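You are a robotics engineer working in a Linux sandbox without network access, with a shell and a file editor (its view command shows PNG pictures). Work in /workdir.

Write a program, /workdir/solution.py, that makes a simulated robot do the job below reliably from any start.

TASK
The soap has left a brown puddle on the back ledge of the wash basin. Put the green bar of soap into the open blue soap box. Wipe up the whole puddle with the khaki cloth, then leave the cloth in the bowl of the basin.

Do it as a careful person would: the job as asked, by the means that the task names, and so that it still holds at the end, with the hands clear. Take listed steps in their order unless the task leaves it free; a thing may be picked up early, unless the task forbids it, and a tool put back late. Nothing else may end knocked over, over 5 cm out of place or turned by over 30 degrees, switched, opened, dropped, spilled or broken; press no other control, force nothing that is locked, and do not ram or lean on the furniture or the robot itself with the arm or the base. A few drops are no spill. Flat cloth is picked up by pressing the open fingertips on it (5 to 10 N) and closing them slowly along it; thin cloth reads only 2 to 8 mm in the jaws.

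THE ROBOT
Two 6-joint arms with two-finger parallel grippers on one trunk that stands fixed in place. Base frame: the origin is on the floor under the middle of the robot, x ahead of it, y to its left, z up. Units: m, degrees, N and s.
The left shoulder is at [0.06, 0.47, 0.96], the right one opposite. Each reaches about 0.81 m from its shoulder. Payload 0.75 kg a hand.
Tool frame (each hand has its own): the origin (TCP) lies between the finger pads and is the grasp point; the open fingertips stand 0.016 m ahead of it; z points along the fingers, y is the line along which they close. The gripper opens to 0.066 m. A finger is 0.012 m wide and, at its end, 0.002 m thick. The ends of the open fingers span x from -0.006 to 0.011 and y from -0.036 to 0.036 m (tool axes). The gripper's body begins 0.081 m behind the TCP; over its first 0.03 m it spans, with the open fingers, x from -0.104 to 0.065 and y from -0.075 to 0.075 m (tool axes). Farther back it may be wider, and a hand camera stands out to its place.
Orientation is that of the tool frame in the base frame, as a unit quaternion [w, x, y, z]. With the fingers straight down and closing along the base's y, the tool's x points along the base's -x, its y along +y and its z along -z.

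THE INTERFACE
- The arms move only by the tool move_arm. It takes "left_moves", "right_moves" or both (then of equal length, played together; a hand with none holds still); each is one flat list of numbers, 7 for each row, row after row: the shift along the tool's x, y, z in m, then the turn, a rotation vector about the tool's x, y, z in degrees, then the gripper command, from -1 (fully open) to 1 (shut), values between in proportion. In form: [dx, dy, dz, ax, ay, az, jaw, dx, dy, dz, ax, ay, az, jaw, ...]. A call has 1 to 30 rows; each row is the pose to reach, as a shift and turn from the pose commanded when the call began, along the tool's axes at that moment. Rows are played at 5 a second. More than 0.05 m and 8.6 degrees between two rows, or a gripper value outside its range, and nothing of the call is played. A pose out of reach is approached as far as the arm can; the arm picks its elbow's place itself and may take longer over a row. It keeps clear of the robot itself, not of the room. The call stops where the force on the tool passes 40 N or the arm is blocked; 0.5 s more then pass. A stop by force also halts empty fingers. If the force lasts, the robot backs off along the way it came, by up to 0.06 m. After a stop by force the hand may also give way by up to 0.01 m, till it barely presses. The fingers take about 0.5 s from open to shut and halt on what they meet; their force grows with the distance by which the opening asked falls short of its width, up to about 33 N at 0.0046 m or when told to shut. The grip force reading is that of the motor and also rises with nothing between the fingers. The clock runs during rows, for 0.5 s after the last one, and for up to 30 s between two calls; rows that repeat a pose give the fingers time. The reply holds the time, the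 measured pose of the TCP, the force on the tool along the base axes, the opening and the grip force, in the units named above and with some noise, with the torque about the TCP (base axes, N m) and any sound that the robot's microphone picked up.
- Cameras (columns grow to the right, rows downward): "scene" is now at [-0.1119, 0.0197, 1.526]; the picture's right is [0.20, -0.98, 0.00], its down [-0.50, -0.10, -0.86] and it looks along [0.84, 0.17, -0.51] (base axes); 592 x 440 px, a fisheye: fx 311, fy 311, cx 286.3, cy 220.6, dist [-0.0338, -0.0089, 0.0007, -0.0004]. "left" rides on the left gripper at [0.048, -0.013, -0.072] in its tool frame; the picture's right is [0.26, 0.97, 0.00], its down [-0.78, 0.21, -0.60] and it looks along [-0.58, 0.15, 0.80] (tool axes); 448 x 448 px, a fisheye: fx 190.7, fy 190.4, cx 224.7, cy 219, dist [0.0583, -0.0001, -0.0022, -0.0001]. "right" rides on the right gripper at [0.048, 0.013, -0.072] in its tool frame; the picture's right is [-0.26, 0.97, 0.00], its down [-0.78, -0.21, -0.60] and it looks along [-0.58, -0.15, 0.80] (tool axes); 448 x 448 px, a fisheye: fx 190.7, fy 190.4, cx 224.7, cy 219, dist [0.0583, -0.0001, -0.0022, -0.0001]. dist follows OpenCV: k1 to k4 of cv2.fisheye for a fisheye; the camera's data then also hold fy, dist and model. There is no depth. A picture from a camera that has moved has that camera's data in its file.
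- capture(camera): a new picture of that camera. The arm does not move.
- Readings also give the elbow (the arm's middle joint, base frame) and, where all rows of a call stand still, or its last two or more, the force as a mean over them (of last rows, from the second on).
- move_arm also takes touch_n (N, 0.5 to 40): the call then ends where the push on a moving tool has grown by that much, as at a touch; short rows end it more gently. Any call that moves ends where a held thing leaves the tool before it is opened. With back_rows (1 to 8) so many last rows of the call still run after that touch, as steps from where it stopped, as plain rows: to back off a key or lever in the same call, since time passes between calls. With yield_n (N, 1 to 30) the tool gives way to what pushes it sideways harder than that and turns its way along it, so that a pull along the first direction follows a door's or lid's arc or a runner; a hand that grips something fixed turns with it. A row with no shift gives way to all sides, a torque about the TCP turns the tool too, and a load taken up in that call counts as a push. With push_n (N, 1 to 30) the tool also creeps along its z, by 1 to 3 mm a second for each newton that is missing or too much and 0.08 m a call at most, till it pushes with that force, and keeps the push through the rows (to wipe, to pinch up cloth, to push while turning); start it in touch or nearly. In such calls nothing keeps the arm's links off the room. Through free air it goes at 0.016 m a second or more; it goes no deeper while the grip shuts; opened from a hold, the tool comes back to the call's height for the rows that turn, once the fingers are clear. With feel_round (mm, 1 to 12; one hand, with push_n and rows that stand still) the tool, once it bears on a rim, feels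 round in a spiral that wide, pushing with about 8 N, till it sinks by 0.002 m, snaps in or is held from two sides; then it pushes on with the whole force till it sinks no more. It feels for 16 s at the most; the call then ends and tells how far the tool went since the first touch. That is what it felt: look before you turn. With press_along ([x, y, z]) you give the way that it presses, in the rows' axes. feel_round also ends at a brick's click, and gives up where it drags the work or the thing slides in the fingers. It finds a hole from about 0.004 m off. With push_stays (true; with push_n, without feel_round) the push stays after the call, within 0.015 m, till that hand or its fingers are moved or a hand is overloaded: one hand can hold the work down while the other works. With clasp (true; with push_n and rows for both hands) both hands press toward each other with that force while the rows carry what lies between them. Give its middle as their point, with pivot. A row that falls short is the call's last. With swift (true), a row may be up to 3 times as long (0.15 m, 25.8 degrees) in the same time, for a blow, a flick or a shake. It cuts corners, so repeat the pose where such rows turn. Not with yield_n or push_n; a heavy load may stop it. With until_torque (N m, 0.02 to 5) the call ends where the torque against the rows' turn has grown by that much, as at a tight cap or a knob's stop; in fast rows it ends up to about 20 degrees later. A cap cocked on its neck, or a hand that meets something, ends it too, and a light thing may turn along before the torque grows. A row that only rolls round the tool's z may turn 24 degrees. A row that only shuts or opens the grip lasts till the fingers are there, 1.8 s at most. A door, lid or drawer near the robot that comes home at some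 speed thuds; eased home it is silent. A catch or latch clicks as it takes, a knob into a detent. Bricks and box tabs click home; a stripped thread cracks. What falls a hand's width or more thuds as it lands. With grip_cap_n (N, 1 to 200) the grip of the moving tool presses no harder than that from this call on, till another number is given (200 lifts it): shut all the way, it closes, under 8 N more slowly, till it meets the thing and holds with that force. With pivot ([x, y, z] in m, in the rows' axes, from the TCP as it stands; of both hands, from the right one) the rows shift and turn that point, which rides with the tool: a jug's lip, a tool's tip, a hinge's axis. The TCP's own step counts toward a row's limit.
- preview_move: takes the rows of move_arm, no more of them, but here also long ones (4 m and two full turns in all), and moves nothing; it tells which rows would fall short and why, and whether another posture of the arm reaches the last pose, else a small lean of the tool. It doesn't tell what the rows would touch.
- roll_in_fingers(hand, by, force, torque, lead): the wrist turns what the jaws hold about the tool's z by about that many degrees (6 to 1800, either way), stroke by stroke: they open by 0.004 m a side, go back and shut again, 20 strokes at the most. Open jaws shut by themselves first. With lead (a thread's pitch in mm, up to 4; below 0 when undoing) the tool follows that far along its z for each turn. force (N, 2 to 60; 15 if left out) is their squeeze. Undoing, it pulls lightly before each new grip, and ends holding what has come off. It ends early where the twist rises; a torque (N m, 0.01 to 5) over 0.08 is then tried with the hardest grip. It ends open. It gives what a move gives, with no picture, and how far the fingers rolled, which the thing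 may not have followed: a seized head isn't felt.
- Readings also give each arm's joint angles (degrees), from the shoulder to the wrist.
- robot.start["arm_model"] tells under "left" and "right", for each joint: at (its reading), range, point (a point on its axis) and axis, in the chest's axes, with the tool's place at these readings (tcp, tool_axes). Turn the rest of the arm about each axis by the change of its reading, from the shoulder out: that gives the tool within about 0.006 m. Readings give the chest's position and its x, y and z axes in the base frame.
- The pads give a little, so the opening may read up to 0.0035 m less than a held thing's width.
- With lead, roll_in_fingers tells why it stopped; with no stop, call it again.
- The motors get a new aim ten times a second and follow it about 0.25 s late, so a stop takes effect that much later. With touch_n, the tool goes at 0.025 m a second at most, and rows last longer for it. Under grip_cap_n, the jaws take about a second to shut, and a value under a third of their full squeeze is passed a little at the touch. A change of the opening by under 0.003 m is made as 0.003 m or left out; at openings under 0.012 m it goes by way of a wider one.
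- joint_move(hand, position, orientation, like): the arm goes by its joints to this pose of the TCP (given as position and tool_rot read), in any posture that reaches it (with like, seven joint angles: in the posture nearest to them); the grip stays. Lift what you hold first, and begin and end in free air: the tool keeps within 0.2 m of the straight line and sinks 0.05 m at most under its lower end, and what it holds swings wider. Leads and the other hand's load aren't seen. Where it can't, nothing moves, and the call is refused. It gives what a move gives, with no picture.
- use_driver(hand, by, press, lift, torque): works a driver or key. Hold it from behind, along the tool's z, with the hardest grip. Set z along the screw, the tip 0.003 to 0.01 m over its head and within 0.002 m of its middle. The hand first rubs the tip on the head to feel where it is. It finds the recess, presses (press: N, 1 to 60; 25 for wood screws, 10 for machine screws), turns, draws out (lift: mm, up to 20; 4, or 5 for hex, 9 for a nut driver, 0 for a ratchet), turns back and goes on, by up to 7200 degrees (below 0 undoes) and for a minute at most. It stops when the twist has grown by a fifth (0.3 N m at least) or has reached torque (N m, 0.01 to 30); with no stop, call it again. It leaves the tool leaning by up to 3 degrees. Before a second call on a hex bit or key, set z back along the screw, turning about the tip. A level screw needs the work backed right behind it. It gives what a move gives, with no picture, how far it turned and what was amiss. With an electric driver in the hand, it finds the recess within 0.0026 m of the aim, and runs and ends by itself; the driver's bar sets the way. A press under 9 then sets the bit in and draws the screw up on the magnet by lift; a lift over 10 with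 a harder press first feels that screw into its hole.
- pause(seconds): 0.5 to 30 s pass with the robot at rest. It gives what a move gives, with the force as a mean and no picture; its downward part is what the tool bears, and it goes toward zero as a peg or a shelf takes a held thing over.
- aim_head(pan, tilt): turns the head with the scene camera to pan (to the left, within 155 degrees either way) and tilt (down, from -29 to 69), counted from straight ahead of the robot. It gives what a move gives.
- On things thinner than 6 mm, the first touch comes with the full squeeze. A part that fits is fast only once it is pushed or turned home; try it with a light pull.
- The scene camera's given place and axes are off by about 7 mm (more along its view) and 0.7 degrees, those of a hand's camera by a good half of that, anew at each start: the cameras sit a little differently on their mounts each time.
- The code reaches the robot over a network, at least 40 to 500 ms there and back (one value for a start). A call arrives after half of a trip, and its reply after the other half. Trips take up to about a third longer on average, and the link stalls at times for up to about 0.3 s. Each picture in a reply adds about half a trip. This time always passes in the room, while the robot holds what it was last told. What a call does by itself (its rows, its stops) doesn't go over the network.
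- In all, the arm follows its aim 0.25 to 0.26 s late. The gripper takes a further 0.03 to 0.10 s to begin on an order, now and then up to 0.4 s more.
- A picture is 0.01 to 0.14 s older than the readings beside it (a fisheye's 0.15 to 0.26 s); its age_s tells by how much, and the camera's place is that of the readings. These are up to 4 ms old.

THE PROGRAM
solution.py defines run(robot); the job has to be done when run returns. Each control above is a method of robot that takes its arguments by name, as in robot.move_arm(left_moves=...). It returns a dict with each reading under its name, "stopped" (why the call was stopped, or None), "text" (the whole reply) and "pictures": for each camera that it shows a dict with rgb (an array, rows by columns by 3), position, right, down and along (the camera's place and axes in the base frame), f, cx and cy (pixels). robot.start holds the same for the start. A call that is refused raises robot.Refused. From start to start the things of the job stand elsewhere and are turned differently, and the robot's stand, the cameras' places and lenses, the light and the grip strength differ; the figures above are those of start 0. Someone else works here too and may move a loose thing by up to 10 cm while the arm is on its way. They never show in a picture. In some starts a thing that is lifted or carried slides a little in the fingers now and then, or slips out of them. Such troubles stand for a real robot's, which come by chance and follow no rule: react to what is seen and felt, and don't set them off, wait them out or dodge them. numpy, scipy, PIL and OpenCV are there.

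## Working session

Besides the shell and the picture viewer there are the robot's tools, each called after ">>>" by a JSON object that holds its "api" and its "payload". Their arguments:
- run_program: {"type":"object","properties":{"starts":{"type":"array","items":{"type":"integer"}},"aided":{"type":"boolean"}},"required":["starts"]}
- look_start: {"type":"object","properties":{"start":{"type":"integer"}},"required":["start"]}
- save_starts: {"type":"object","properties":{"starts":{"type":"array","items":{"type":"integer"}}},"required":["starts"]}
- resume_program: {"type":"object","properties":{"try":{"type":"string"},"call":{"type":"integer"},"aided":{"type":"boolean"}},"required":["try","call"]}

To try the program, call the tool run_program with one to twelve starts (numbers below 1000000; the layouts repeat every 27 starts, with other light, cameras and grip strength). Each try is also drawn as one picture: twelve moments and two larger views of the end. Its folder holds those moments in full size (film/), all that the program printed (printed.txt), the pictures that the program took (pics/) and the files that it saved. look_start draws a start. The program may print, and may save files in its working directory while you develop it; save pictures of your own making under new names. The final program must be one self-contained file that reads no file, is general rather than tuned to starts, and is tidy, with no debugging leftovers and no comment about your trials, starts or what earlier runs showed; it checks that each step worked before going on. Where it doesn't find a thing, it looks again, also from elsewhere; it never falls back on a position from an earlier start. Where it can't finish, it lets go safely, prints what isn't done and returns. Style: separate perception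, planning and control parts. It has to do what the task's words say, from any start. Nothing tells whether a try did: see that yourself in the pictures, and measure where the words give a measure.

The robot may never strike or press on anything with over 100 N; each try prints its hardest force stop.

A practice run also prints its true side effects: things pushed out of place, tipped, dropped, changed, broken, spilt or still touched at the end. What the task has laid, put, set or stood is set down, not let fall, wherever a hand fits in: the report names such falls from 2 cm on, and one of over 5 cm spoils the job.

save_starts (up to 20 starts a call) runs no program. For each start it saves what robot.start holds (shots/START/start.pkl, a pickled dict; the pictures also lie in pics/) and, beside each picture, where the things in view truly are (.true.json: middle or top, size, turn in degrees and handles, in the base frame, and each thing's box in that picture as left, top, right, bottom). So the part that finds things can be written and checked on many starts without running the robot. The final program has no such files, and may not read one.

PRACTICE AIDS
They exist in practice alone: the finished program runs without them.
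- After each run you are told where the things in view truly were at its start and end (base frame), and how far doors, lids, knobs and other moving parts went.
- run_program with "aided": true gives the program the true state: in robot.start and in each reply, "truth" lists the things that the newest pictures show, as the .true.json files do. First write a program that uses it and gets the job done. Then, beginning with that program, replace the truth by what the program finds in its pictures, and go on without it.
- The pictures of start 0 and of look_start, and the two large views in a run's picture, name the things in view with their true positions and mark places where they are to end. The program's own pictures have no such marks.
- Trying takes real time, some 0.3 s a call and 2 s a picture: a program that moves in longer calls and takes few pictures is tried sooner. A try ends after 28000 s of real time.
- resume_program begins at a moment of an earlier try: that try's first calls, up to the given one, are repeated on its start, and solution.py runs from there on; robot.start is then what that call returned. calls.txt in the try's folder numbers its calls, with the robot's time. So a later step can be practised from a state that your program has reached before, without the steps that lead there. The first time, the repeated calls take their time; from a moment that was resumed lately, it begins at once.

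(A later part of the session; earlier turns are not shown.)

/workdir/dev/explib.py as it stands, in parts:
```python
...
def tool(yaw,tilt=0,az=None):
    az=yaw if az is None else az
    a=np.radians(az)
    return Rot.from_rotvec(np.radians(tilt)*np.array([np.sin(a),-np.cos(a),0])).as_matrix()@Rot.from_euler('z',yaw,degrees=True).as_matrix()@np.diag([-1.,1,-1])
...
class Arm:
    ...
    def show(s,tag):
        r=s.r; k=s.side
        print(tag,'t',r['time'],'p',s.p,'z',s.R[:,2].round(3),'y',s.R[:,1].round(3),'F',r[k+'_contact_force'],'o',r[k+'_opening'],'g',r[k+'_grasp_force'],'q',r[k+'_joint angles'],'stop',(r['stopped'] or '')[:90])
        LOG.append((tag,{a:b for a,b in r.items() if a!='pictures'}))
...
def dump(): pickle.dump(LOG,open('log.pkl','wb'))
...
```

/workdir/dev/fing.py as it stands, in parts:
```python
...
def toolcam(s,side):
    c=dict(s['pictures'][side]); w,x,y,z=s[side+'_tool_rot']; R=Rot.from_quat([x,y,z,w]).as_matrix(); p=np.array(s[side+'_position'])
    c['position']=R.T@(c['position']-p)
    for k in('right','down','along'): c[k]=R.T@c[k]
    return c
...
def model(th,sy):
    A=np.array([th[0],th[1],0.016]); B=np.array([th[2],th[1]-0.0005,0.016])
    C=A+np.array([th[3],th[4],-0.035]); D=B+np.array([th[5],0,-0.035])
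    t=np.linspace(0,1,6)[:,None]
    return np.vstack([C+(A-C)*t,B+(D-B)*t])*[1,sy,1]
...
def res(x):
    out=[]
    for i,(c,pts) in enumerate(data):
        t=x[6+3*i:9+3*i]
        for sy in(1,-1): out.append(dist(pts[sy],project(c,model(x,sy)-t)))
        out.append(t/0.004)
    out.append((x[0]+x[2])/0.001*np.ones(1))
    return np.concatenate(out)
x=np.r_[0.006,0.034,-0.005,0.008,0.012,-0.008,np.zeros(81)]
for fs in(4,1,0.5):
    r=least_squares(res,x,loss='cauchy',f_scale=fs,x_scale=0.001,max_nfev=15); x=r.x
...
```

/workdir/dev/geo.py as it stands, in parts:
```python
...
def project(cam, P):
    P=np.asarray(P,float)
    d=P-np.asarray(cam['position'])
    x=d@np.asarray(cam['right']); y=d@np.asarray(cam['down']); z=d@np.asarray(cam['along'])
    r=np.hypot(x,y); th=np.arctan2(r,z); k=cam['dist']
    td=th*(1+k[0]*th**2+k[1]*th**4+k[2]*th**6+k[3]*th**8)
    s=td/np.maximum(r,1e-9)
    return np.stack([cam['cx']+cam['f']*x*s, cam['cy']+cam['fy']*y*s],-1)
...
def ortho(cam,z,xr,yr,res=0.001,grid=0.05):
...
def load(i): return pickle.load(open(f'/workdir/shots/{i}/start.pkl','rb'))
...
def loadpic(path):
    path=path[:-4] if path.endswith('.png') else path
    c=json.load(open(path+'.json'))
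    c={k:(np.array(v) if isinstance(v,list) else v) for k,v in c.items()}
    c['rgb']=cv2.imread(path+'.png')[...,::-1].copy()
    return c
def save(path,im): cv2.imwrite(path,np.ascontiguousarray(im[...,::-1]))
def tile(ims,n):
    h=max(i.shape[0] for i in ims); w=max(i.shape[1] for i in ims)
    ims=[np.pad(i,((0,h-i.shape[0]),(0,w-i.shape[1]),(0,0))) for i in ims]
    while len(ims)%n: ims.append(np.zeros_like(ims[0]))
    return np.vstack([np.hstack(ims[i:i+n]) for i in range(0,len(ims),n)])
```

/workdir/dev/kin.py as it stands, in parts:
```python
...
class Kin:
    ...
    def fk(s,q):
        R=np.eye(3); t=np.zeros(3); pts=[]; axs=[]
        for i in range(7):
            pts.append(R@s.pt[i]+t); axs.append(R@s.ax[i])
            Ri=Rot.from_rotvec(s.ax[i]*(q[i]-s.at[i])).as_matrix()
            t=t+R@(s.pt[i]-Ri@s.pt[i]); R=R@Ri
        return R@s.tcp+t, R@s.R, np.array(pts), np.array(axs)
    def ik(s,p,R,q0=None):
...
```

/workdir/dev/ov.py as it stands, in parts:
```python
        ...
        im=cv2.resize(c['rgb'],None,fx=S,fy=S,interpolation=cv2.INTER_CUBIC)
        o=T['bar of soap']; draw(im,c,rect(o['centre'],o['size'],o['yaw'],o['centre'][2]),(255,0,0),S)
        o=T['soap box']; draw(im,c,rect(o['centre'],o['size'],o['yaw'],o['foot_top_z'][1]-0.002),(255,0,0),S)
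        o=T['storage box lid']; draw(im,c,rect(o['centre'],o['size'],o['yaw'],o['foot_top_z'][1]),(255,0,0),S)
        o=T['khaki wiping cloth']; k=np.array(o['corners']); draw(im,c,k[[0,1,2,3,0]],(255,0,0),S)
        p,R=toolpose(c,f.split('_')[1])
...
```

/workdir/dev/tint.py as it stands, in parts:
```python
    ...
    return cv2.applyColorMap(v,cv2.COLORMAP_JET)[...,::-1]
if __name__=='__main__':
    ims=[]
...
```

View /workdir/dev/a.png

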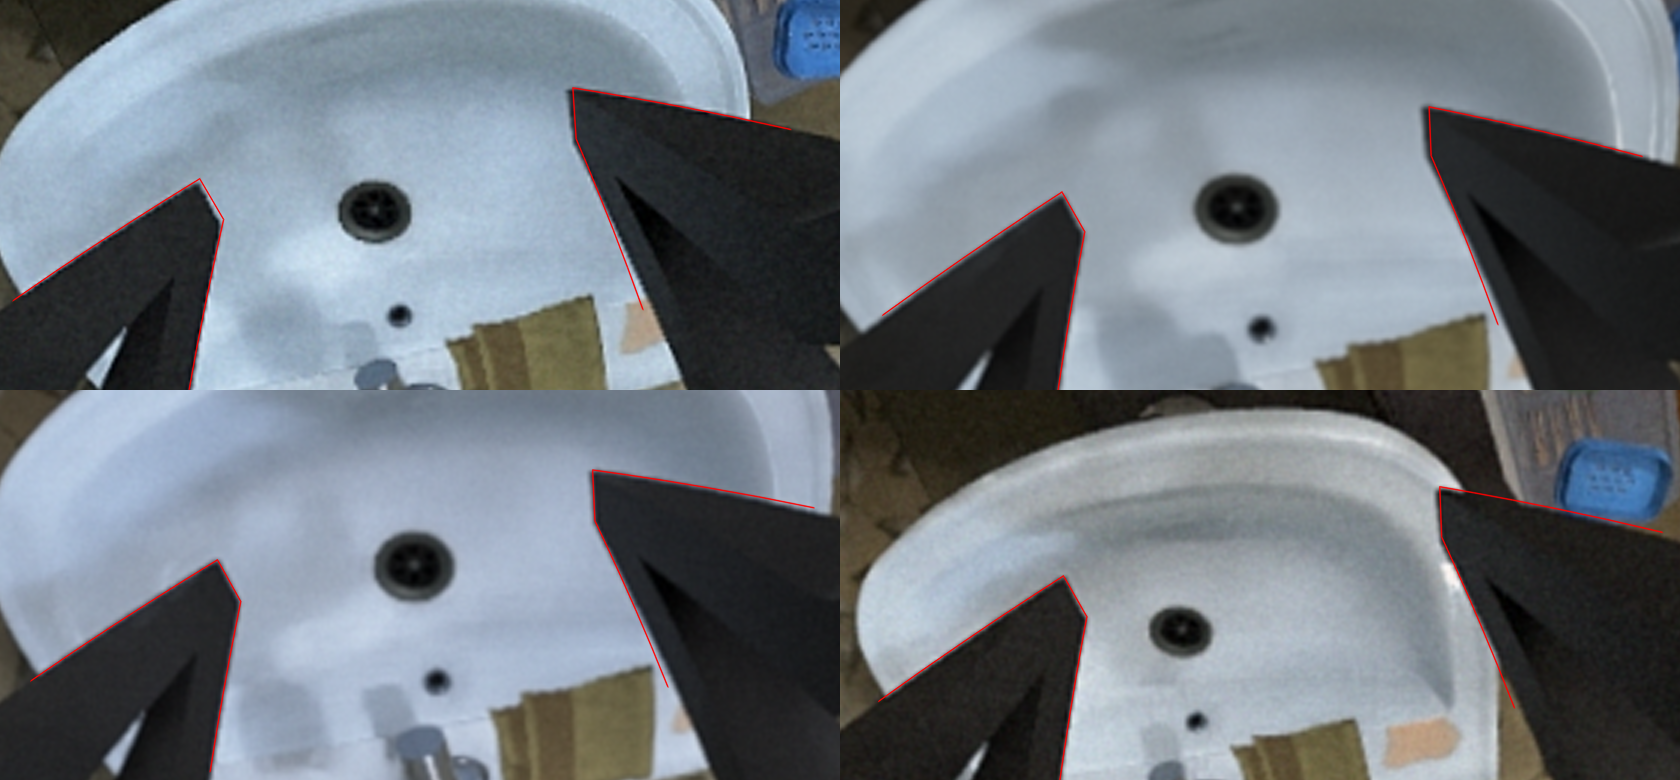

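```bash
cd /workdir/dev; python3 - <<'E'
s=open('fing.py').read()
s=s.replace("B=np.array([th[2],th[1]-0.0005,0.016])","B=np.array([th[2],th[6],0.016+th[7]])")
s=s.replace("D=B+np.array([th[5],0,-0.035])","D=B+np.array([th[5],th[8],-0.035])")
s=s.replace("t=x[6+3*i:9+3*i]","t=x[9+3*i:12+3*i]").replace("x[:6]","x[:9]").replace("x[6:]","x[9:]")
s=s.replace("x=np.r_[0.006,0.034,-0.005,0.008,0.012,-0.008,np.zeros(81)]","x=np.r_[0.011,0.0334,0.002,0.006,0.018,-0.007,0.033,0,0,np.zeros(81)]")
s=s.replace("out.append((x[0]+x[2])/0.001*np.ones(1))","out.append(np.array([(x[6]-0.033)/0.0002]*5+[x[7]/0.003,x[8]/0.003])); out.append(np.tile(x[9:].reshape(-1,3).mean(0)/0.0005,4))")
s=s.replace("for fs in(4,1,0.5):","for fs in(4,1,0.5,0.5):")
open('fing2.py','w').write(s)
E
python3 fing2.py; cp a.png b.png
cat > col.py <<'E'
from geo import *
np.set_printoptions(precision=2,suppress=True,linewidth=200)
def patch(c,P,r=2):
    u,v=np.round(project(c,np.array(P))).astype(int); return np.median(c['rgb'][v-r:v+r+1,u-r:u+r+1].reshape(-1,3),0)
def boxmed(c,b):
    l,t,r,bt=b; w=r-l;h=bt-t
    return np.median(c['rgb'][t+h//3:bt-h//3,l+w//3:r-w//3].reshape(-1,3),0)
f=lambda v:'%3d %5.2f %5.2f'%(v[1],np.log(v[0]/v[1]),np.log(v[2]/v[1]))
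for i in range(27):
    s=load(i); out=''
    for cam in['left','scene','right']:
        T={o['name']:o for o in json.load(open(f'../shots/{i}/pics/000_{cam}.true.json'))['things']}
        c=s['pictures'][cam]; im=c['rgb'].reshape(-1,3).astype(float); m=im.min(1)
        w=im[m>=np.percentile(m,98)].mean(0)
        out+=' |%s w %s'%(cam[0],f(w))
        for n in (['bar of soap','soap box'] if cam!='right' else ['khaki wiping cloth']):
            out+=' ; '+(f(boxmed(c,T[n]['box'])) if n in T and 'box' in T[n] else ' '*15)
    print('%2d'%i,out)
E
python3 col.py
```

```text
[ 0.0118  0.0325  0.0008 -0.0007  0.0355 -0.0101  0.0329 -0.0004  0.0017] 0.46756442297658934
[ 0.0109  0.033   0.0007  0.0047  0.0223 -0.0117  0.0329 -0.0001  0.0029] 0.2322207127770861
[ 0.0111  0.0328  0.0012  0.0053  0.0207 -0.012   0.0326 -0.0004  0.0031] 0.20538266310419703
[ 0.011   0.0328  0.0011  0.0053  0.0207 -0.012   0.0326 -0.0004  0.0031] 0.20528473915017503
[ 0.     -0.0008 -0.0001] [0.0033 0.0022 0.0048]
[[ -0.3   4.1  -0.5   1.9   3.9   0.4  -0.3  -3.7   4.5   6.    2.9  -2.7  -2.2   2.5  -2.   -5.4  -2.3  -2.8  -1.3  -0.6   2.3  -4.5  -1.   -2.8   2.1  -5.    7.4]
 [  2.5  -0.   -1.5  -1.8   0.9   2.7  -6.5  -0.8   2.5  -1.4   1.2   0.3   0.   -0.   -2.1  -1.6  -3.5  -5.3  -2.3   0.3  -0.7  -1.6  -0.2  -3.3  -2.3   1.2   1.9]
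 [  2.1   0.6   1.2   2.8  -0.2  -1.5   3.9   5.4  -2.5  -6.2   3.8   5.2   1.8  -3.2   0.4   6.   -5.3   9.    0.6  -9.7  -4.   -2.7  -1.    2.3  -6.6   5.6 -10.7]]
 0  |l w 222 -0.03 -0.00 ; 113 -0.50 -0.40 ; 128 -0.58  0.43 |s w 129 -0.05  0.06 ;  47 -0.48 -0.48 ;  55 -0.64  0.48 |r w 210 -0.09  0.06 ;  98  0.05 -0.38
 1  |l w 199 -0.03  0.04 ; 107 -0.42 -0.37 ; 115 -0.53  0.44 |s w 163 -0.10  0.12 ;  81 -0.45 -0.32 ;  83 -0.63  0.54 |r w 194 -0.07  0.05 ;  80  0.14 -0.39
 2  |l w 215 -0.11  0.07 ; 106 -0.59 -0.31 ; 130 -0.69  0.48 |s w 145 -0.05  0.04 ;  66 -0.48 -0.41 ;  78 -0.60  0.48 |r w 207 -0.05  0.07 ;  90  0.11 -0.34
 3  |l w 217 -0.01 -0.02 ; 110 -0.45 -0.44 ; 126 -0.51  0.38 |s w 133 -0.06  0.02 ;  62 -0.43 -0.43 ;  66 -0.61  0.44 |r w 207 -0.02  0.01 ;  96  0.08 -0.42
 4  |l w 167 -0.01  0.00 ;  80 -0.45 -0.45 ;  96 -0.49  0.39 |s w 148 -0.04  0.06 ;  65 -0.44 -0.44 ;  77 -0.56  0.47 |r w 199 -0.06  0.04 ; 104  0.07 -0.40
 5  |l w 196 -0.12  0.08 ; 105 -0.54 -0.28 ; 111 -0.58  0.47 |s w 148 -0.12  0.08 ;  73 -0.51 -0.38 ;  72 -0.64  0.49 |r w 200 -0.06  0.07 ;  91  0.09 -0.38
 6  |l w 185 -0.02  0.03 ;  93 -0.51 -0.40 ; 112 -0.59  0.47 |s w 158 -0.08  0.06 ;  63 -0.53 -0.45 ;  75 -0.64  0.49 |r w 221 -0.05  0.05 ; 104  0.10 -0.37
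 7  |l w 171  0.00  0.02 ;  74 -0.45 -0.39 ;  94 -0.55  0.45 |s w 146 -0.05  0.03 ;  62 -0.46 -0.37 ;  68 -0.61  0.53 |r w 221 -0.06  0.06 ;  95  0.11 -0.36
 8  |l w 213 -0.05  0.01 ; 107 -0.49 -0.39 ; 126 -0.57  0.42 |s w 163 -0.04 -0.01 ;  70 -0.46 -0.44 ;  81 -0.61  0.44 |r w 195 -0.08  0.07 ; 101  0.08 -0.39
 9  |l w 202 -0.03  0.02 ;  91 -0.45 -0.43 ; 118 -0.54  0.41 |s w 159 -0.05  0.04 ;  64 -0.50 -0.47 ;  79 -0.61  0.47 |r w 204 -0.05  0.06 ; 108  0.08 -0.36
10  |l w 204 -0.00 -0.02 ;  97 -0.50 -0.48 ; 112 -0.48  0.39 |s w 148 -0.06  0.03 ;  62 -0.52 -0.49 ;  73 -0.58  0.45 |r w 209 -0.10  0.06 ;  81  0.08 -0.35
11  |l w 188 -0.07  0.04 ;  91 -0.52 -0.40 ; 105 -0.59  0.45 |s w 135 -0.08  0.01 ;  55 -0.51 -0.42 ;  67 -0.68  0.47 |r w 186 -0.11  0.08 ;  70  0.08 -0.36
12  |l w 225 -0.01 -0.02 ; 111 -0.43 -0.45 ; 135 -0.47  0.37 |s w 145 -0.06  0.04 ;  64 -0.50 -0.52 ;  79 -0.51  0.41 |r w 234 -0.07  0.06 ; 102  0.11 -0.33
13  |l w 215 -0.03 -0.01 ; 115 -0.48 -0.39 ; 125 -0.51  0.40 |s w 142  0.13 -0.06 ;  72 -0.13 -0.57 ;  77 -0.27  0.29 |r w 210 -0.02  0.01 ;  93  0.12 -0.41
14  |l w 196 -0.03 -0.01 ;  99 -0.48 -0.41 ; 112 -0.58  0.41 |s w 150 -0.06  0.04 ;  63 -0.46 -0.40 ;  68 -0.64  0.48 |r w 217 -0.08  0.05 ;  91  0.08 -0.38
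15  |l w 212 -0.06  0.06 ; 105 -0.54 -0.35 ; 115 -0.51  0.46 |s w 137 -0.19  0.11 ;  61 -0.71 -0.33 ;  66 -0.76  0.55 |r w 246 -0.07  0.01 ; 121  0.04 -0.33
16  |l w 196 -0.06  0.03 ;  99 -0.52 -0.42 ; 113 -0.55  0.42 |s w 140 -0.07  0.04 ;  67 -0.54 -0.45 ;  72 -0.61  0.49 |r w 253 -0.06  0.00 ; 113  0.10 -0.38
17  |l w 206 -0.01 -0.02 ; 102 -0.51 -0.48 ; 112 -0.53  0.38 |s w 149 -0.07  0.02 ;  69 -0.47 -0.46 ;  74 -0.62  0.43 |r w 198 -0.05  0.04 ;  94  0.08 -0.40
18  |l w 226 -0.02  0.01 ;  96 -0.50 -0.39 ; 124 -0.60  0.46 |s w 111 -0.04  0.04 ;  43 -0.54 -0.43 ;  53 -0.65  0.52 |r w 249 -0.05  0.02 ; 127  0.07 -0.40
19  |l w 201 -0.03  0.01 ;  98 -0.46 -0.41 ; 120 -0.55  0.41 |s w 140 -0.09  0.06 ;  51 -0.53 -0.42 ;  63 -0.68  0.48 |r w 193 -0.07  0.04 ; 100  0.04 -0.39
20  |l w 210 -0.01  0.00 ; 107 -0.42 -0.42 ; 120 -0.50  0.38 |s w 139 -0.00 -0.01 ;  61 -0.42 -0.50 ;  64 -0.55  0.42 |r w 207 -0.03  0.04 ;  83  0.17 -0.38
21  |l w 212 -0.03  0.02 ; 101 -0.53 -0.40 ; 118 -0.49  0.42 |s w 136 -0.09  0.07 ;  55 -0.58 -0.41 ;  63 -0.62  0.50 |r w 236 -0.09  0.06 ; 101  0.08 -0.34
22  |l w 180 -0.04  0.03 ;  89 -0.54 -0.39 ; 106 -0.60  0.47 |s w 124 -0.07  0.07 ;  55 -0.53 -0.51 ;  69 -0.60  0.48 |r w 221 -0.09  0.06 ; 102  0.08 -0.38
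23  |l w 161 -0.01 -0.01 ;  74 -0.57 -0.45 ;  92 -0.60  0.42 |s w 148 -0.05  0.03 ;  62 -0.52 -0.44 ;  73 -0.61  0.51 |r w 210 -0.05  0.04 ; 102  0.08 -0.38
24  |l w 175 -0.04  0.00 ;  79 -0.48 -0.46 ;  89 -0.54  0.39 |s w 146 -0.03 -0.00 ;  64 -0.44 -0.53 ;  68 -0.53  0.41 |r w 162 -0.08  0.04 ;  63  0.13 -0.41
25  |l w 216 -0.02  0.00 ; 107 -0.48 -0.41 ; 119 -0.57  0.42 |s w 149 -0.06  0.04 ;  66 -0.50 -0.46 ;  72 -0.65  0.47 |r w 223 -0.10  0.07 ; 104  0.04 -0.33
26  |l w 197 -0.06  0.04 ;  98 -0.52 -0.42 ; 110 -0.56  0.44 |s w 186 -0.07  0.02 ;  83 -0.55 -0.45 ;  87 -0.59  0.46 |r w 207 -0.16  0.10 ;  82  0.05 -0.35
```

View /workdir/dev/b.png

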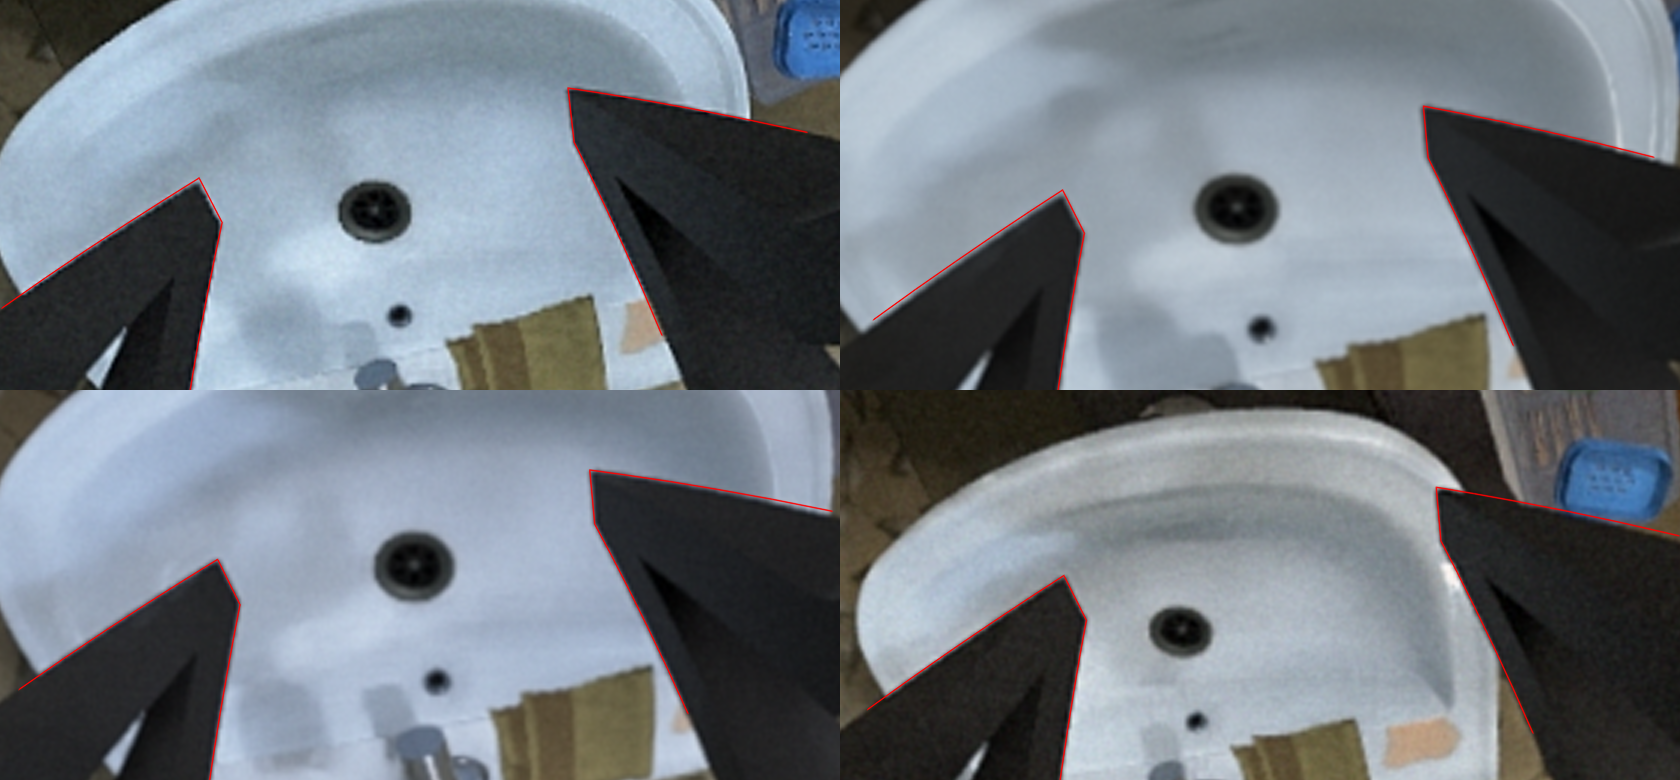

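```bash
cd /workdir/dev; cat > e5.py <<'E'
def run(robot):
    rng=np.random.default_rng(1)
    A={s:Arm(robot,s) for s in('left','right')}
    cmd={s:[A[s].p,tool(0,0)] for s in A}
    data=[]
    def go(tg,hold=1):
        rows={}; n=1
        for s in A:
            p,R=cmd[s]; d=R.T@(tg[s][0]-p); rv=Rot.from_matrix(R.T@tg[s][1]).as_rotvec(degrees=True)
            rows[s]=(d,rv); n=max(n,int(np.ceil(np.linalg.norm(d)/0.02)),int(np.ceil(np.linalg.norm(rv)/6)))
        kw={s+'_moves':[float(v) for k in range(1,n+1+hold) for v in (*(rows[s][0]*min(1,k/n)),*(rows[s][1]*min(1,k/n)),-1)] for s in A}
        r=robot.move_arm(**kw)
        for s in A: cmd[s]=list(tg[s])
        data.append(({s:tg[s] for s in A},{a:b for a,b in r.items() if a not in('pictures','text')}))
        if r['stopped']: print(r['stopped'])
    for base in [{'left':(np.array([0.39,0.07,0.80]),tool(-60,0)),'right':(np.array([0.60,-0.2,0.94]),tool(20,35))},{'left':(np.array([0.51,0.1,0.80]),tool(-90,10,-38)),'right':(np.array([0.48,-0.3,0.9]),tool(40,8))}]:
        go(base); off=np.zeros(3)
        for i in range(36):
            d=np.zeros(3); d[rng.integers(3)]=rng.choice([-1,1])*rng.choice([0.004,0.01,0.02,0.04])
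            off=np.clip(off+d,-0.025,0.025)
            go({s:(base[s][0]+off,base[s][1]) for s in A})
    pickle.dump((data,robot.start['arm_model']),open('log.pkl','wb'))
E
cat explib.py e5.py > ../solution.py
```

```text
(no output)
```

>>> {"api": "run_program", "payload": {"starts": [0,4]}}

```text
start 0: the program ran to its end; ended at 87 s after 74 calls; force stops 0; side effects: none; picture: runs/008_start0/film.png
truly, at the start (base frame, m): bar of soap middle [0.39, 0.043, 0.702], turned 152.0 degrees; blue soap box top [0.526, 0.109, 0.693], turned -100.0 degrees; khaki wiping cloth middle [0.671, -0.247, 0.854], its own corners [[0.607, -0.287, 0.854], [0.619, -0.31, 0.852], [0.625, -0.304, 0.858], [0.613, -0.285, 0.853]], 28% lying open; wash basin top [0.505, -0.347, 0.766], turned -90.0 degrees; storage box lid middle [0.459, 0.096, 0.685], turned -79.0 degrees; basin tap lever middle [0.686, -0.347, 0.978], turned to 0.0 degrees (shut 0.0, open 90.0); soap box middle [0.526, 0.109, 0.701], turned -100.0 degrees; soap box lid middle [0.68, -0.45, 1.122], turned -90.0 degrees; storage box middle [0.459, 0.096, 0.622], turned -79.0 degrees; clothes peg middle [0.417, 0.085, 0.569], turned 13.0 degrees; clothes peg middle [0.424, 0.037, 0.569], turned 9.0 degrees
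truly, at the end (base frame, m): bar of soap middle [0.39, 0.043, 0.702], turned 152.0 degrees; blue soap box top [0.526, 0.109, 0.693], turned -100.0 degrees; khaki wiping cloth middle [0.671, -0.247, 0.854], its own corners [[0.607, -0.287, 0.854], [0.619, -0.31, 0.852], [0.625, -0.304, 0.858], [0.613, -0.285, 0.853]], 28% lying open; wash basin top [0.505, -0.347, 0.766], turned -90.0 degrees; soap box middle [0.526, 0.109, 0.701], turned -100.0 degrees; storage box lid middle [0.459, 0.096, 0.685], turned -79.0 degrees; storage box middle [0.459, 0.096, 0.622], turned -79.0 degrees; basin tap lever middle [0.686, -0.347, 0.978], turned to 0.0 degrees (shut 0.0, open 90.0); soap box lid middle [0.68, -0.45, 1.122], turned -90.0 degrees; plastic stool middle [0.466, 0.068, 0.28], turned -79.0 degrees
truly, parts that move: basin tap lever turns from 0 (shut) to 90 (open) degrees: 0 at the start, 0 to 0 on the way, 0 at the end

start 4: the program ran to its end; ended at 85 s after 74 calls; force stops 0; side effects: none; picture: runs/008_start4/film.png
truly, at the start (base frame, m): bar of soap middle [0.376, 0.067, 0.702], turned -100.0 degrees; blue soap box top [0.502, 0.115, 0.693], turned 35.0 degrees; khaki wiping cloth middle [0.671, -0.247, 0.854], its own corners [[0.607, -0.287, 0.854], [0.619, -0.31, 0.852], [0.625, -0.304, 0.858], [0.613, -0.285, 0.853]], 28% lying open; wash basin top [0.505, -0.347, 0.766], turned -90.0 degrees; basin tap lever middle [0.686, -0.347, 0.978], turned to 0.0 degrees (shut 0.0, open 90.0); soap box lid middle [0.68, -0.45, 1.122], turned -90.0 degrees; storage box lid middle [0.459, 0.096, 0.685], turned -79.0 degrees; soap box middle [0.502, 0.115, 0.701], turned 35.0 degrees
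truly, at the end (base frame, m): bar of soap middle [0.376, 0.067, 0.702], turned -100.0 degrees; blue soap box top [0.502, 0.115, 0.693], turned 35.0 degrees; khaki wiping cloth middle [0.671, -0.247, 0.854], its own corners [[0.607, -0.287, 0.854], [0.619, -0.31, 0.852], [0.625, -0.304, 0.858], [0.613, -0.285, 0.853]], 28% lying open; wash basin top [0.505, -0.347, 0.766], turned -90.0 degrees; soap box middle [0.502, 0.115, 0.701], turned 35.0 degrees; storage box lid middle [0.459, 0.096, 0.685], turned -79.0 degrees; storage box middle [0.459, 0.096, 0.622], turned -79.0 degrees; basin tap lever middle [0.686, -0.347, 0.978], turned to 0.0 degrees (shut 0.0, open 90.0); soap box lid middle [0.68, -0.45, 1.122], turned -90.0 degrees; plastic stool middle [0.466, 0.068, 0.28], turned -79.0 degrees
truly, parts that move: basin tap lever turns from 0 (shut) to 90 (open) degrees: 0 at the start, 0 to 0 on the way, 0 at the end; peg jaw turns from 0 (shut) to 14 (open) degrees: -0 at the start, -0 to -0 on the way, -0 at the end; peg jaw turns from 0 (shut) to 14 (open) degrees: -0 at the start, -0 to -0 on the way, -0 at the end
```

```bash
cd /workdir/dev; cat > fr.py <<'E'
import pickle,numpy as np,cv2
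from kin import *
from geo import save,tile
np.set_printoptions(precision=2,suppress=True,linewidth=200)
ims=[]
for run in['008_start0','008_start4']:
    data,model=pickle.load(open(f'../runs/{run}/log.pkl','rb'))
    for s in['left','right']:
        K=Kin(model[s]); Q=[];QC=[];TAU=[];E=[]
        for tg,r in data:
            q=np.radians(r[s+'_joint angles']); qc,e=K.ik(tg[s][0],tg[s][1],q)
            p,R,pts,axs=K.fk(q)
            tau=np.cross(axs,p-pts)@np.array(r[s+'_contact_force'])+axs@np.array(r[s+'_wrist_torque'])
            Q.append(q);QC.append(qc);TAU.append(tau);E.append(np.array(r[s+'_position'])-tg[s][0])
        Q=np.degrees(Q);QC=np.degrees(QC);TAU=np.array(TAU);E=np.array(E)*1000
        lag=QC-Q; dq=np.diff(Q,axis=0,prepend=Q[:1])
        print(run,s,'pos err min',E.min(0),'max',E.max(0))
        for h,sl in enumerate([slice(0,37),slice(37,74)]):
          print('  part',h,end=' ')
          for j in[0,1,3,4,5,6]:
            up=lag[sl,j][dq[sl,j]>0.35]; dn=lag[sl,j][dq[sl,j]<-0.35]
            print('j%d %+.2f(%.2f) %+.2f(%.2f) |'%(j,up.mean(),up.std(),dn.mean(),dn.std()),end=' ')
          print()
        print('   tau slope',[ (j,np.polyfit(TAU[:,j],lag[:,j],1).round(2).tolist(),round(np.std(lag[:,j]-np.polyval(np.polyfit(TAU[:,j],lag[:,j],1),TAU[:,j])),2)) for j in[0,1,3,4,5,6]])
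        for j in[0,1,3,4,5,6]:
            im=np.full((200,250,3),255,np.uint8); cv2.line(im,(0,100),(250,100),(180,180,180)); cv2.line(im,(125,0),(125,200),(180,180,180))
            for k,(a,b) in enumerate(zip(dq[:,j],lag[:,j])): cv2.circle(im,(int(125+np.clip(a,-4,4)*30),int(100-b*35)),2,(255,0,0) if k<37 else (0,0,255),-1)
            cv2.putText(im,f'{s} j{j}',(2,12),0,0.4,(0,0,0)); ims.append(im)
save('a.png',tile(ims,6))
E
python3 fr.py 2>&1 | grep -v Warn | sed 's/np.float64//g'
```

```text
  print('j%d %+.2f(%.2f) %+.2f(%.2f) |'%(j,up.mean(),up.std(),dn.mean(),dn.std()),end=' ')
  ret = ret.dtype.type(ret / rcount)
  ret = _var(a, axis=axis, dtype=dtype, out=out, ddof=ddof,
  arrmean = um.true_divide(arrmean, div, out=arrmean,
  ret = ret.dtype.type(ret / rcount)
008_start0 left pos err min [ -7.3  -2.9 -22. ] max [1.6 6.8 8.4]
  part 0 j0 +0.10(0.03) -0.14(0.06) | j1 +0.61(0.07) -1.86(0.18) | j3 +0.45(0.22) -0.30(0.17) | j4 +nan(nan) +nan(nan) | j5 -0.45(0.09) -0.87(0.13) | j6 +0.40(0.05) +0.04(0.05) | 
  part 1 j0 +0.09(0.07) -0.14(0.06) | j1 +0.22(0.13) -2.10(0.13) | j3 +0.82(0.34) +0.06(0.23) | j4 -0.16(0.04) -0.36(0.00) | j5 -0.77(0.15) -1.14(0.20) | j6 +0.37(0.07) +0.07(0.05) | 
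   tau slope [(0, [-0.2, -0.01], (0.13)), (1, [0.0, -0.69], (1.01)), (3, [-0.06, 0.3], (0.4)), (4, [0.05, -0.15], (0.08)), (5, [0.03, -0.83], (0.28)), (6, [-2.5, 0.17], (0.15))]
008_start0 right pos err min [ -7.1  -7.4 -26.4] max [-0.2  2.1  5.4]
  part 0 j0 +0.19(0.16) -0.20(0.04) | j1 +0.23(0.19) -2.01(0.16) | j3 +0.24(0.15) -0.89(0.21) | j4 -0.11(0.04) -0.32(0.10) | j5 -0.34(0.22) -0.77(0.16) | j6 +0.30(0.46) +0.17(0.21) | 
  part 1 j0 +0.09(0.04) -0.33(0.06) | j1 +0.53(0.09) -1.43(0.13) | j3 +0.26(0.13) -0.79(0.08) | j4 +0.15(0.02) +0.01(0.02) | j5 -0.15(0.04) -0.62(0.07) | j6 +0.10(0.06) -0.33(0.09) | 
   tau slope [(0, [-0.22, -0.09], (0.12)), (1, [-0.06, -0.48], (0.89)), (3, [-0.1, -0.21], (0.17)), (4, [0.13, -0.02], (0.19)), (5, [0.05, -0.52], (0.26)), (6, [0.88, 0.07], (0.32))]
008_start4 left pos err min [ -9.7  -0.8 -23.7] max [1.  8.8 8.7]
  part 0 j0 +0.22(0.11) -0.20(0.06) | j1 +0.61(0.15) -1.90(0.22) | j3 +0.38(0.20) -0.30(0.32) | j4 +nan(nan) +nan(nan) | j5 -0.76(0.17) -1.18(0.11) | j6 +0.37(0.07) -0.07(0.07) | 
  part 1 j0 +0.19(0.10) -0.20(0.07) | j1 +0.69(0.30) -1.69(0.07) | j3 -0.46(0.52) -0.64(0.23) | j4 +0.05(0.04) +0.02(0.22) | j5 -0.45(0.23) -0.58(0.21) | j6 +0.36(0.12) -0.10(0.11) | 
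   tau slope [(0, [-0.31, 0.01], (0.15)), (1, [-0.05, -0.41], (1.06)), (3, [-0.03, -0.24], (0.47)), (4, [-0.06, -0.01], (0.08)), (5, [0.02, -0.8], (0.33)), (6, [-1.75, 0.07], (0.22))]
008_start4 right pos err min [ -6.7  -5.7 -25.7] max [0.1 2.2 6. ]
  part 0 j0 +0.15(0.14) -0.06(0.08) | j1 +0.21(0.13) -2.29(0.16) | j3 +0.65(0.27) -0.39(0.36) | j4 -0.48(0.15) -0.60(0.06) | j5 -0.70(0.25) -1.10(0.23) | j6 +0.52(0.25) +0.26(0.29) | 
  part 1 j0 +0.09(0.17) -0.19(0.11) | j1 +0.32(0.15) -1.69(0.17) | j3 +0.49(0.17) -0.30(0.22) | j4 -0.05(0.13) -0.19(0.02) | j5 -0.57(0.11) -0.95(0.15) | j6 +0.35(0.14) -0.04(0.11) | 
   tau slope [(0, [-0.15, -0.02], (0.15)), (1, [-0.12, -0.61], (0.92)), (3, [-0.09, 0.16], (0.26)), (4, [-0.37, -0.28], (0.27)), (5, [0.04, -0.88], (0.26)), (6, [-0.64, 0.26], (0.29))]
```

View /workdir/dev/a.png

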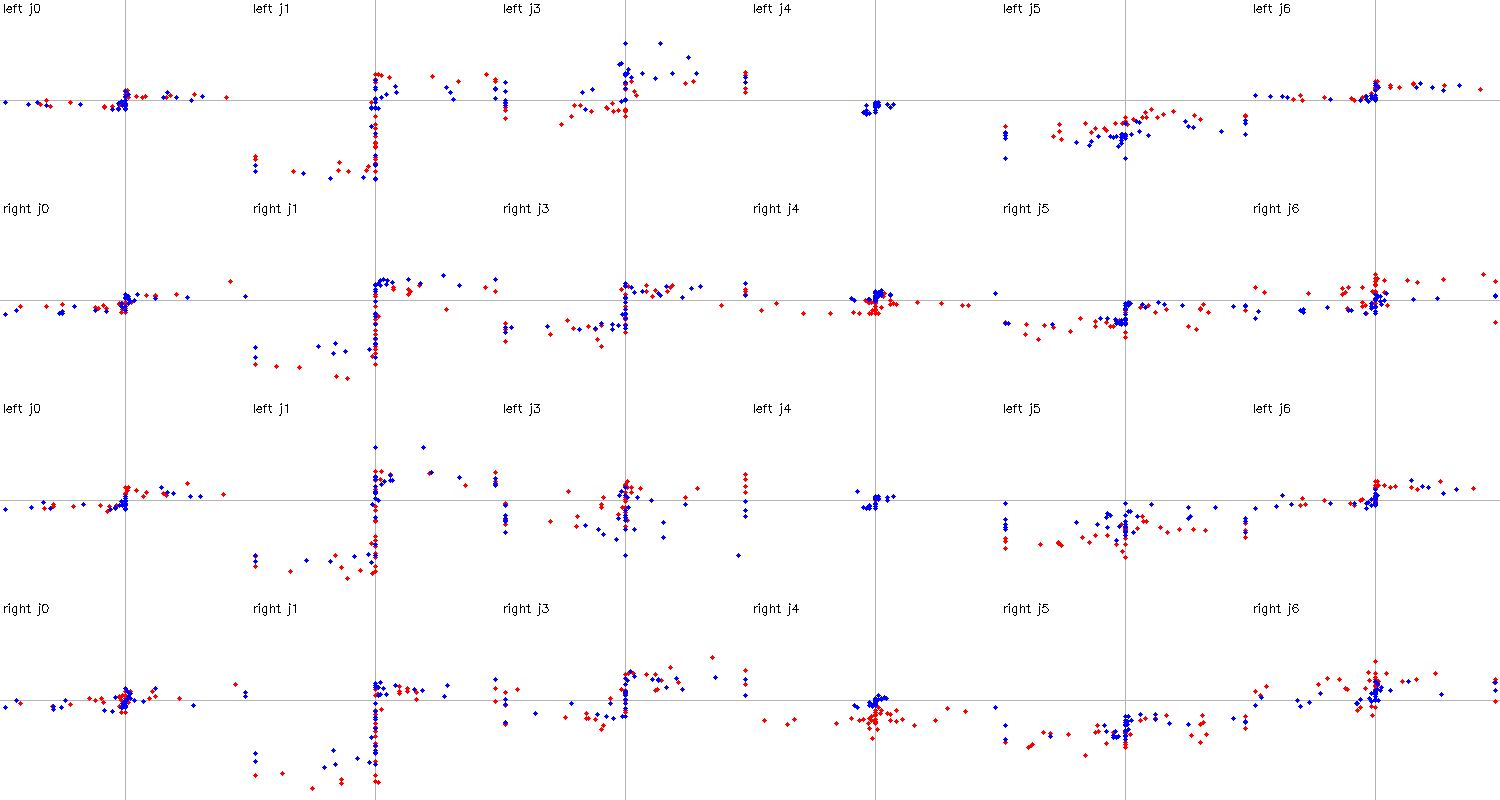

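```bash
cd /workdir/dev; cat > meas.py <<'E'
from geo import *
from scipy.spatial.transform import Rotation as Rot
from scipy.optimize import least_squares
import glob
def fixcam(c,things):
    P=[];U=[]
    for o in things:
        if 'box' in o and o['name'] in('bar of soap','soap box','soap box lid','khaki wiping cloth','storage box lid'):
            if 'corners' in o: K=np.array(o['corners'])
            else:
                a=np.radians(o['yaw']); R=Rot.from_euler('z',a).as_matrix()
                K=np.array([[i,j,k] for i in(-.5,.5) for j in(-.5,.5) for k in(-.5,.5)])*o['size']@R.T+o['centre']
            P.append(K); b=o['box']; U.append([(b[0]+b[2])/2,(b[1]+b[3])/2])
    def mk(x):
        d=dict(c); R=Rot.from_rotvec(x[:3]).as_matrix(); d['position']=c['position']+x[3:]
        for k in('right','down','along'): d[k]=R@c[k]
        return d
    def res(x):
        d=mk(x); out=[]
        for K,u in zip(P,U):
            uv=project(d,K); out+=list((uv.min(0)+uv.max(0))/2-u)
        return np.r_[np.array(out)/0.5,x[:3]/0.02,x[3:]/0.01]
    r=least_squares(res,np.zeros(6)); print(np.degrees(r.x[:3]).round(2),r.x[3:].round(4),np.abs(r.fun[:-6]).max().round(2))
    return mk(r.x)
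if __name__=='__main__':
    T=json.load(open('../shots/9/pics/000_scene.true.json'))['things']
    c=fixcam(load(9)['pictures']['scene'],T); c['rgb']=np.clip(c['rgb']*1.5,0,255).astype(np.uint8)
    a=ortho(c,1.106,(0.55,0.8),(-0.7,0.0),0.0008)
    T=json.load(open('../shots/2/pics/000_scene.true.json'))['things']
    c=fixcam(load(2)['pictures']['scene'],T); c['rgb']=np.clip(c['rgb']*1.5,0,255).astype(np.uint8)
    b=ortho(c,0.85,(0.25,0.8),(-0.7,0.0),0.0008)
    d=ortho(c,0.762,(0.40,0.7),(-0.5,-0.2),0.0008)
    # side view on the plane of the tap
    l=loadpic('../runs/007_start2/pics/089_scene'); l=dict(c,**{k:l[k] for k in('rgb','position','right','down','along')})
    def side(l,y=-0.347):
        xs=np.arange(0.5,0.8,0.0008); zs=np.arange(1.05,0.75,-0.0008); Z,X=np.meshgrid(zs,xs,indexing='ij')
        uv=project(l,np.stack([X,np.full_like(X,y),Z],-1)).astype(np.float32); im=cv2.remap(l['rgb'],uv[...,0],uv[...,1],cv2.INTER_CUBIC)
        for k in range(0,6):
            im[int(k*62.5),::4]=(255,0,0); im[::4,int(k*62.5)]=(255,0,0)
            cv2.putText(im,'%.2f'%(0.5+k*.05),(int(k*62.5)+2,370),0,0.4,(255,255,0)); cv2.putText(im,'%.2f'%(1.05-k*.05),(2,int(k*62.5)+12),0,0.4,(255,255,0))
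        return im
    e=side(load(9)['pictures']['right']); f=side(loadpic('../runs/004_start0/pics/015_right'))
    save('a.png',np.hstack([np.vstack([a,b])[:1000],tile([d,e,f,f*0],2).repeat(1,0)[:1000] if False else np.pad(tile([d,e,f],2),((0,1000-tile([d,e,f],2).shape[0]),(0,0),(0,0)))]))
E
python3 meas.py
```

```text
[-1.09 -0.51  1.51] [ 0.0116  0.0084 -0.0153] 2.04
[ 1.25 -1.74 -0.52] [-0.0401 -0.024  -0.0095] 10.01
```

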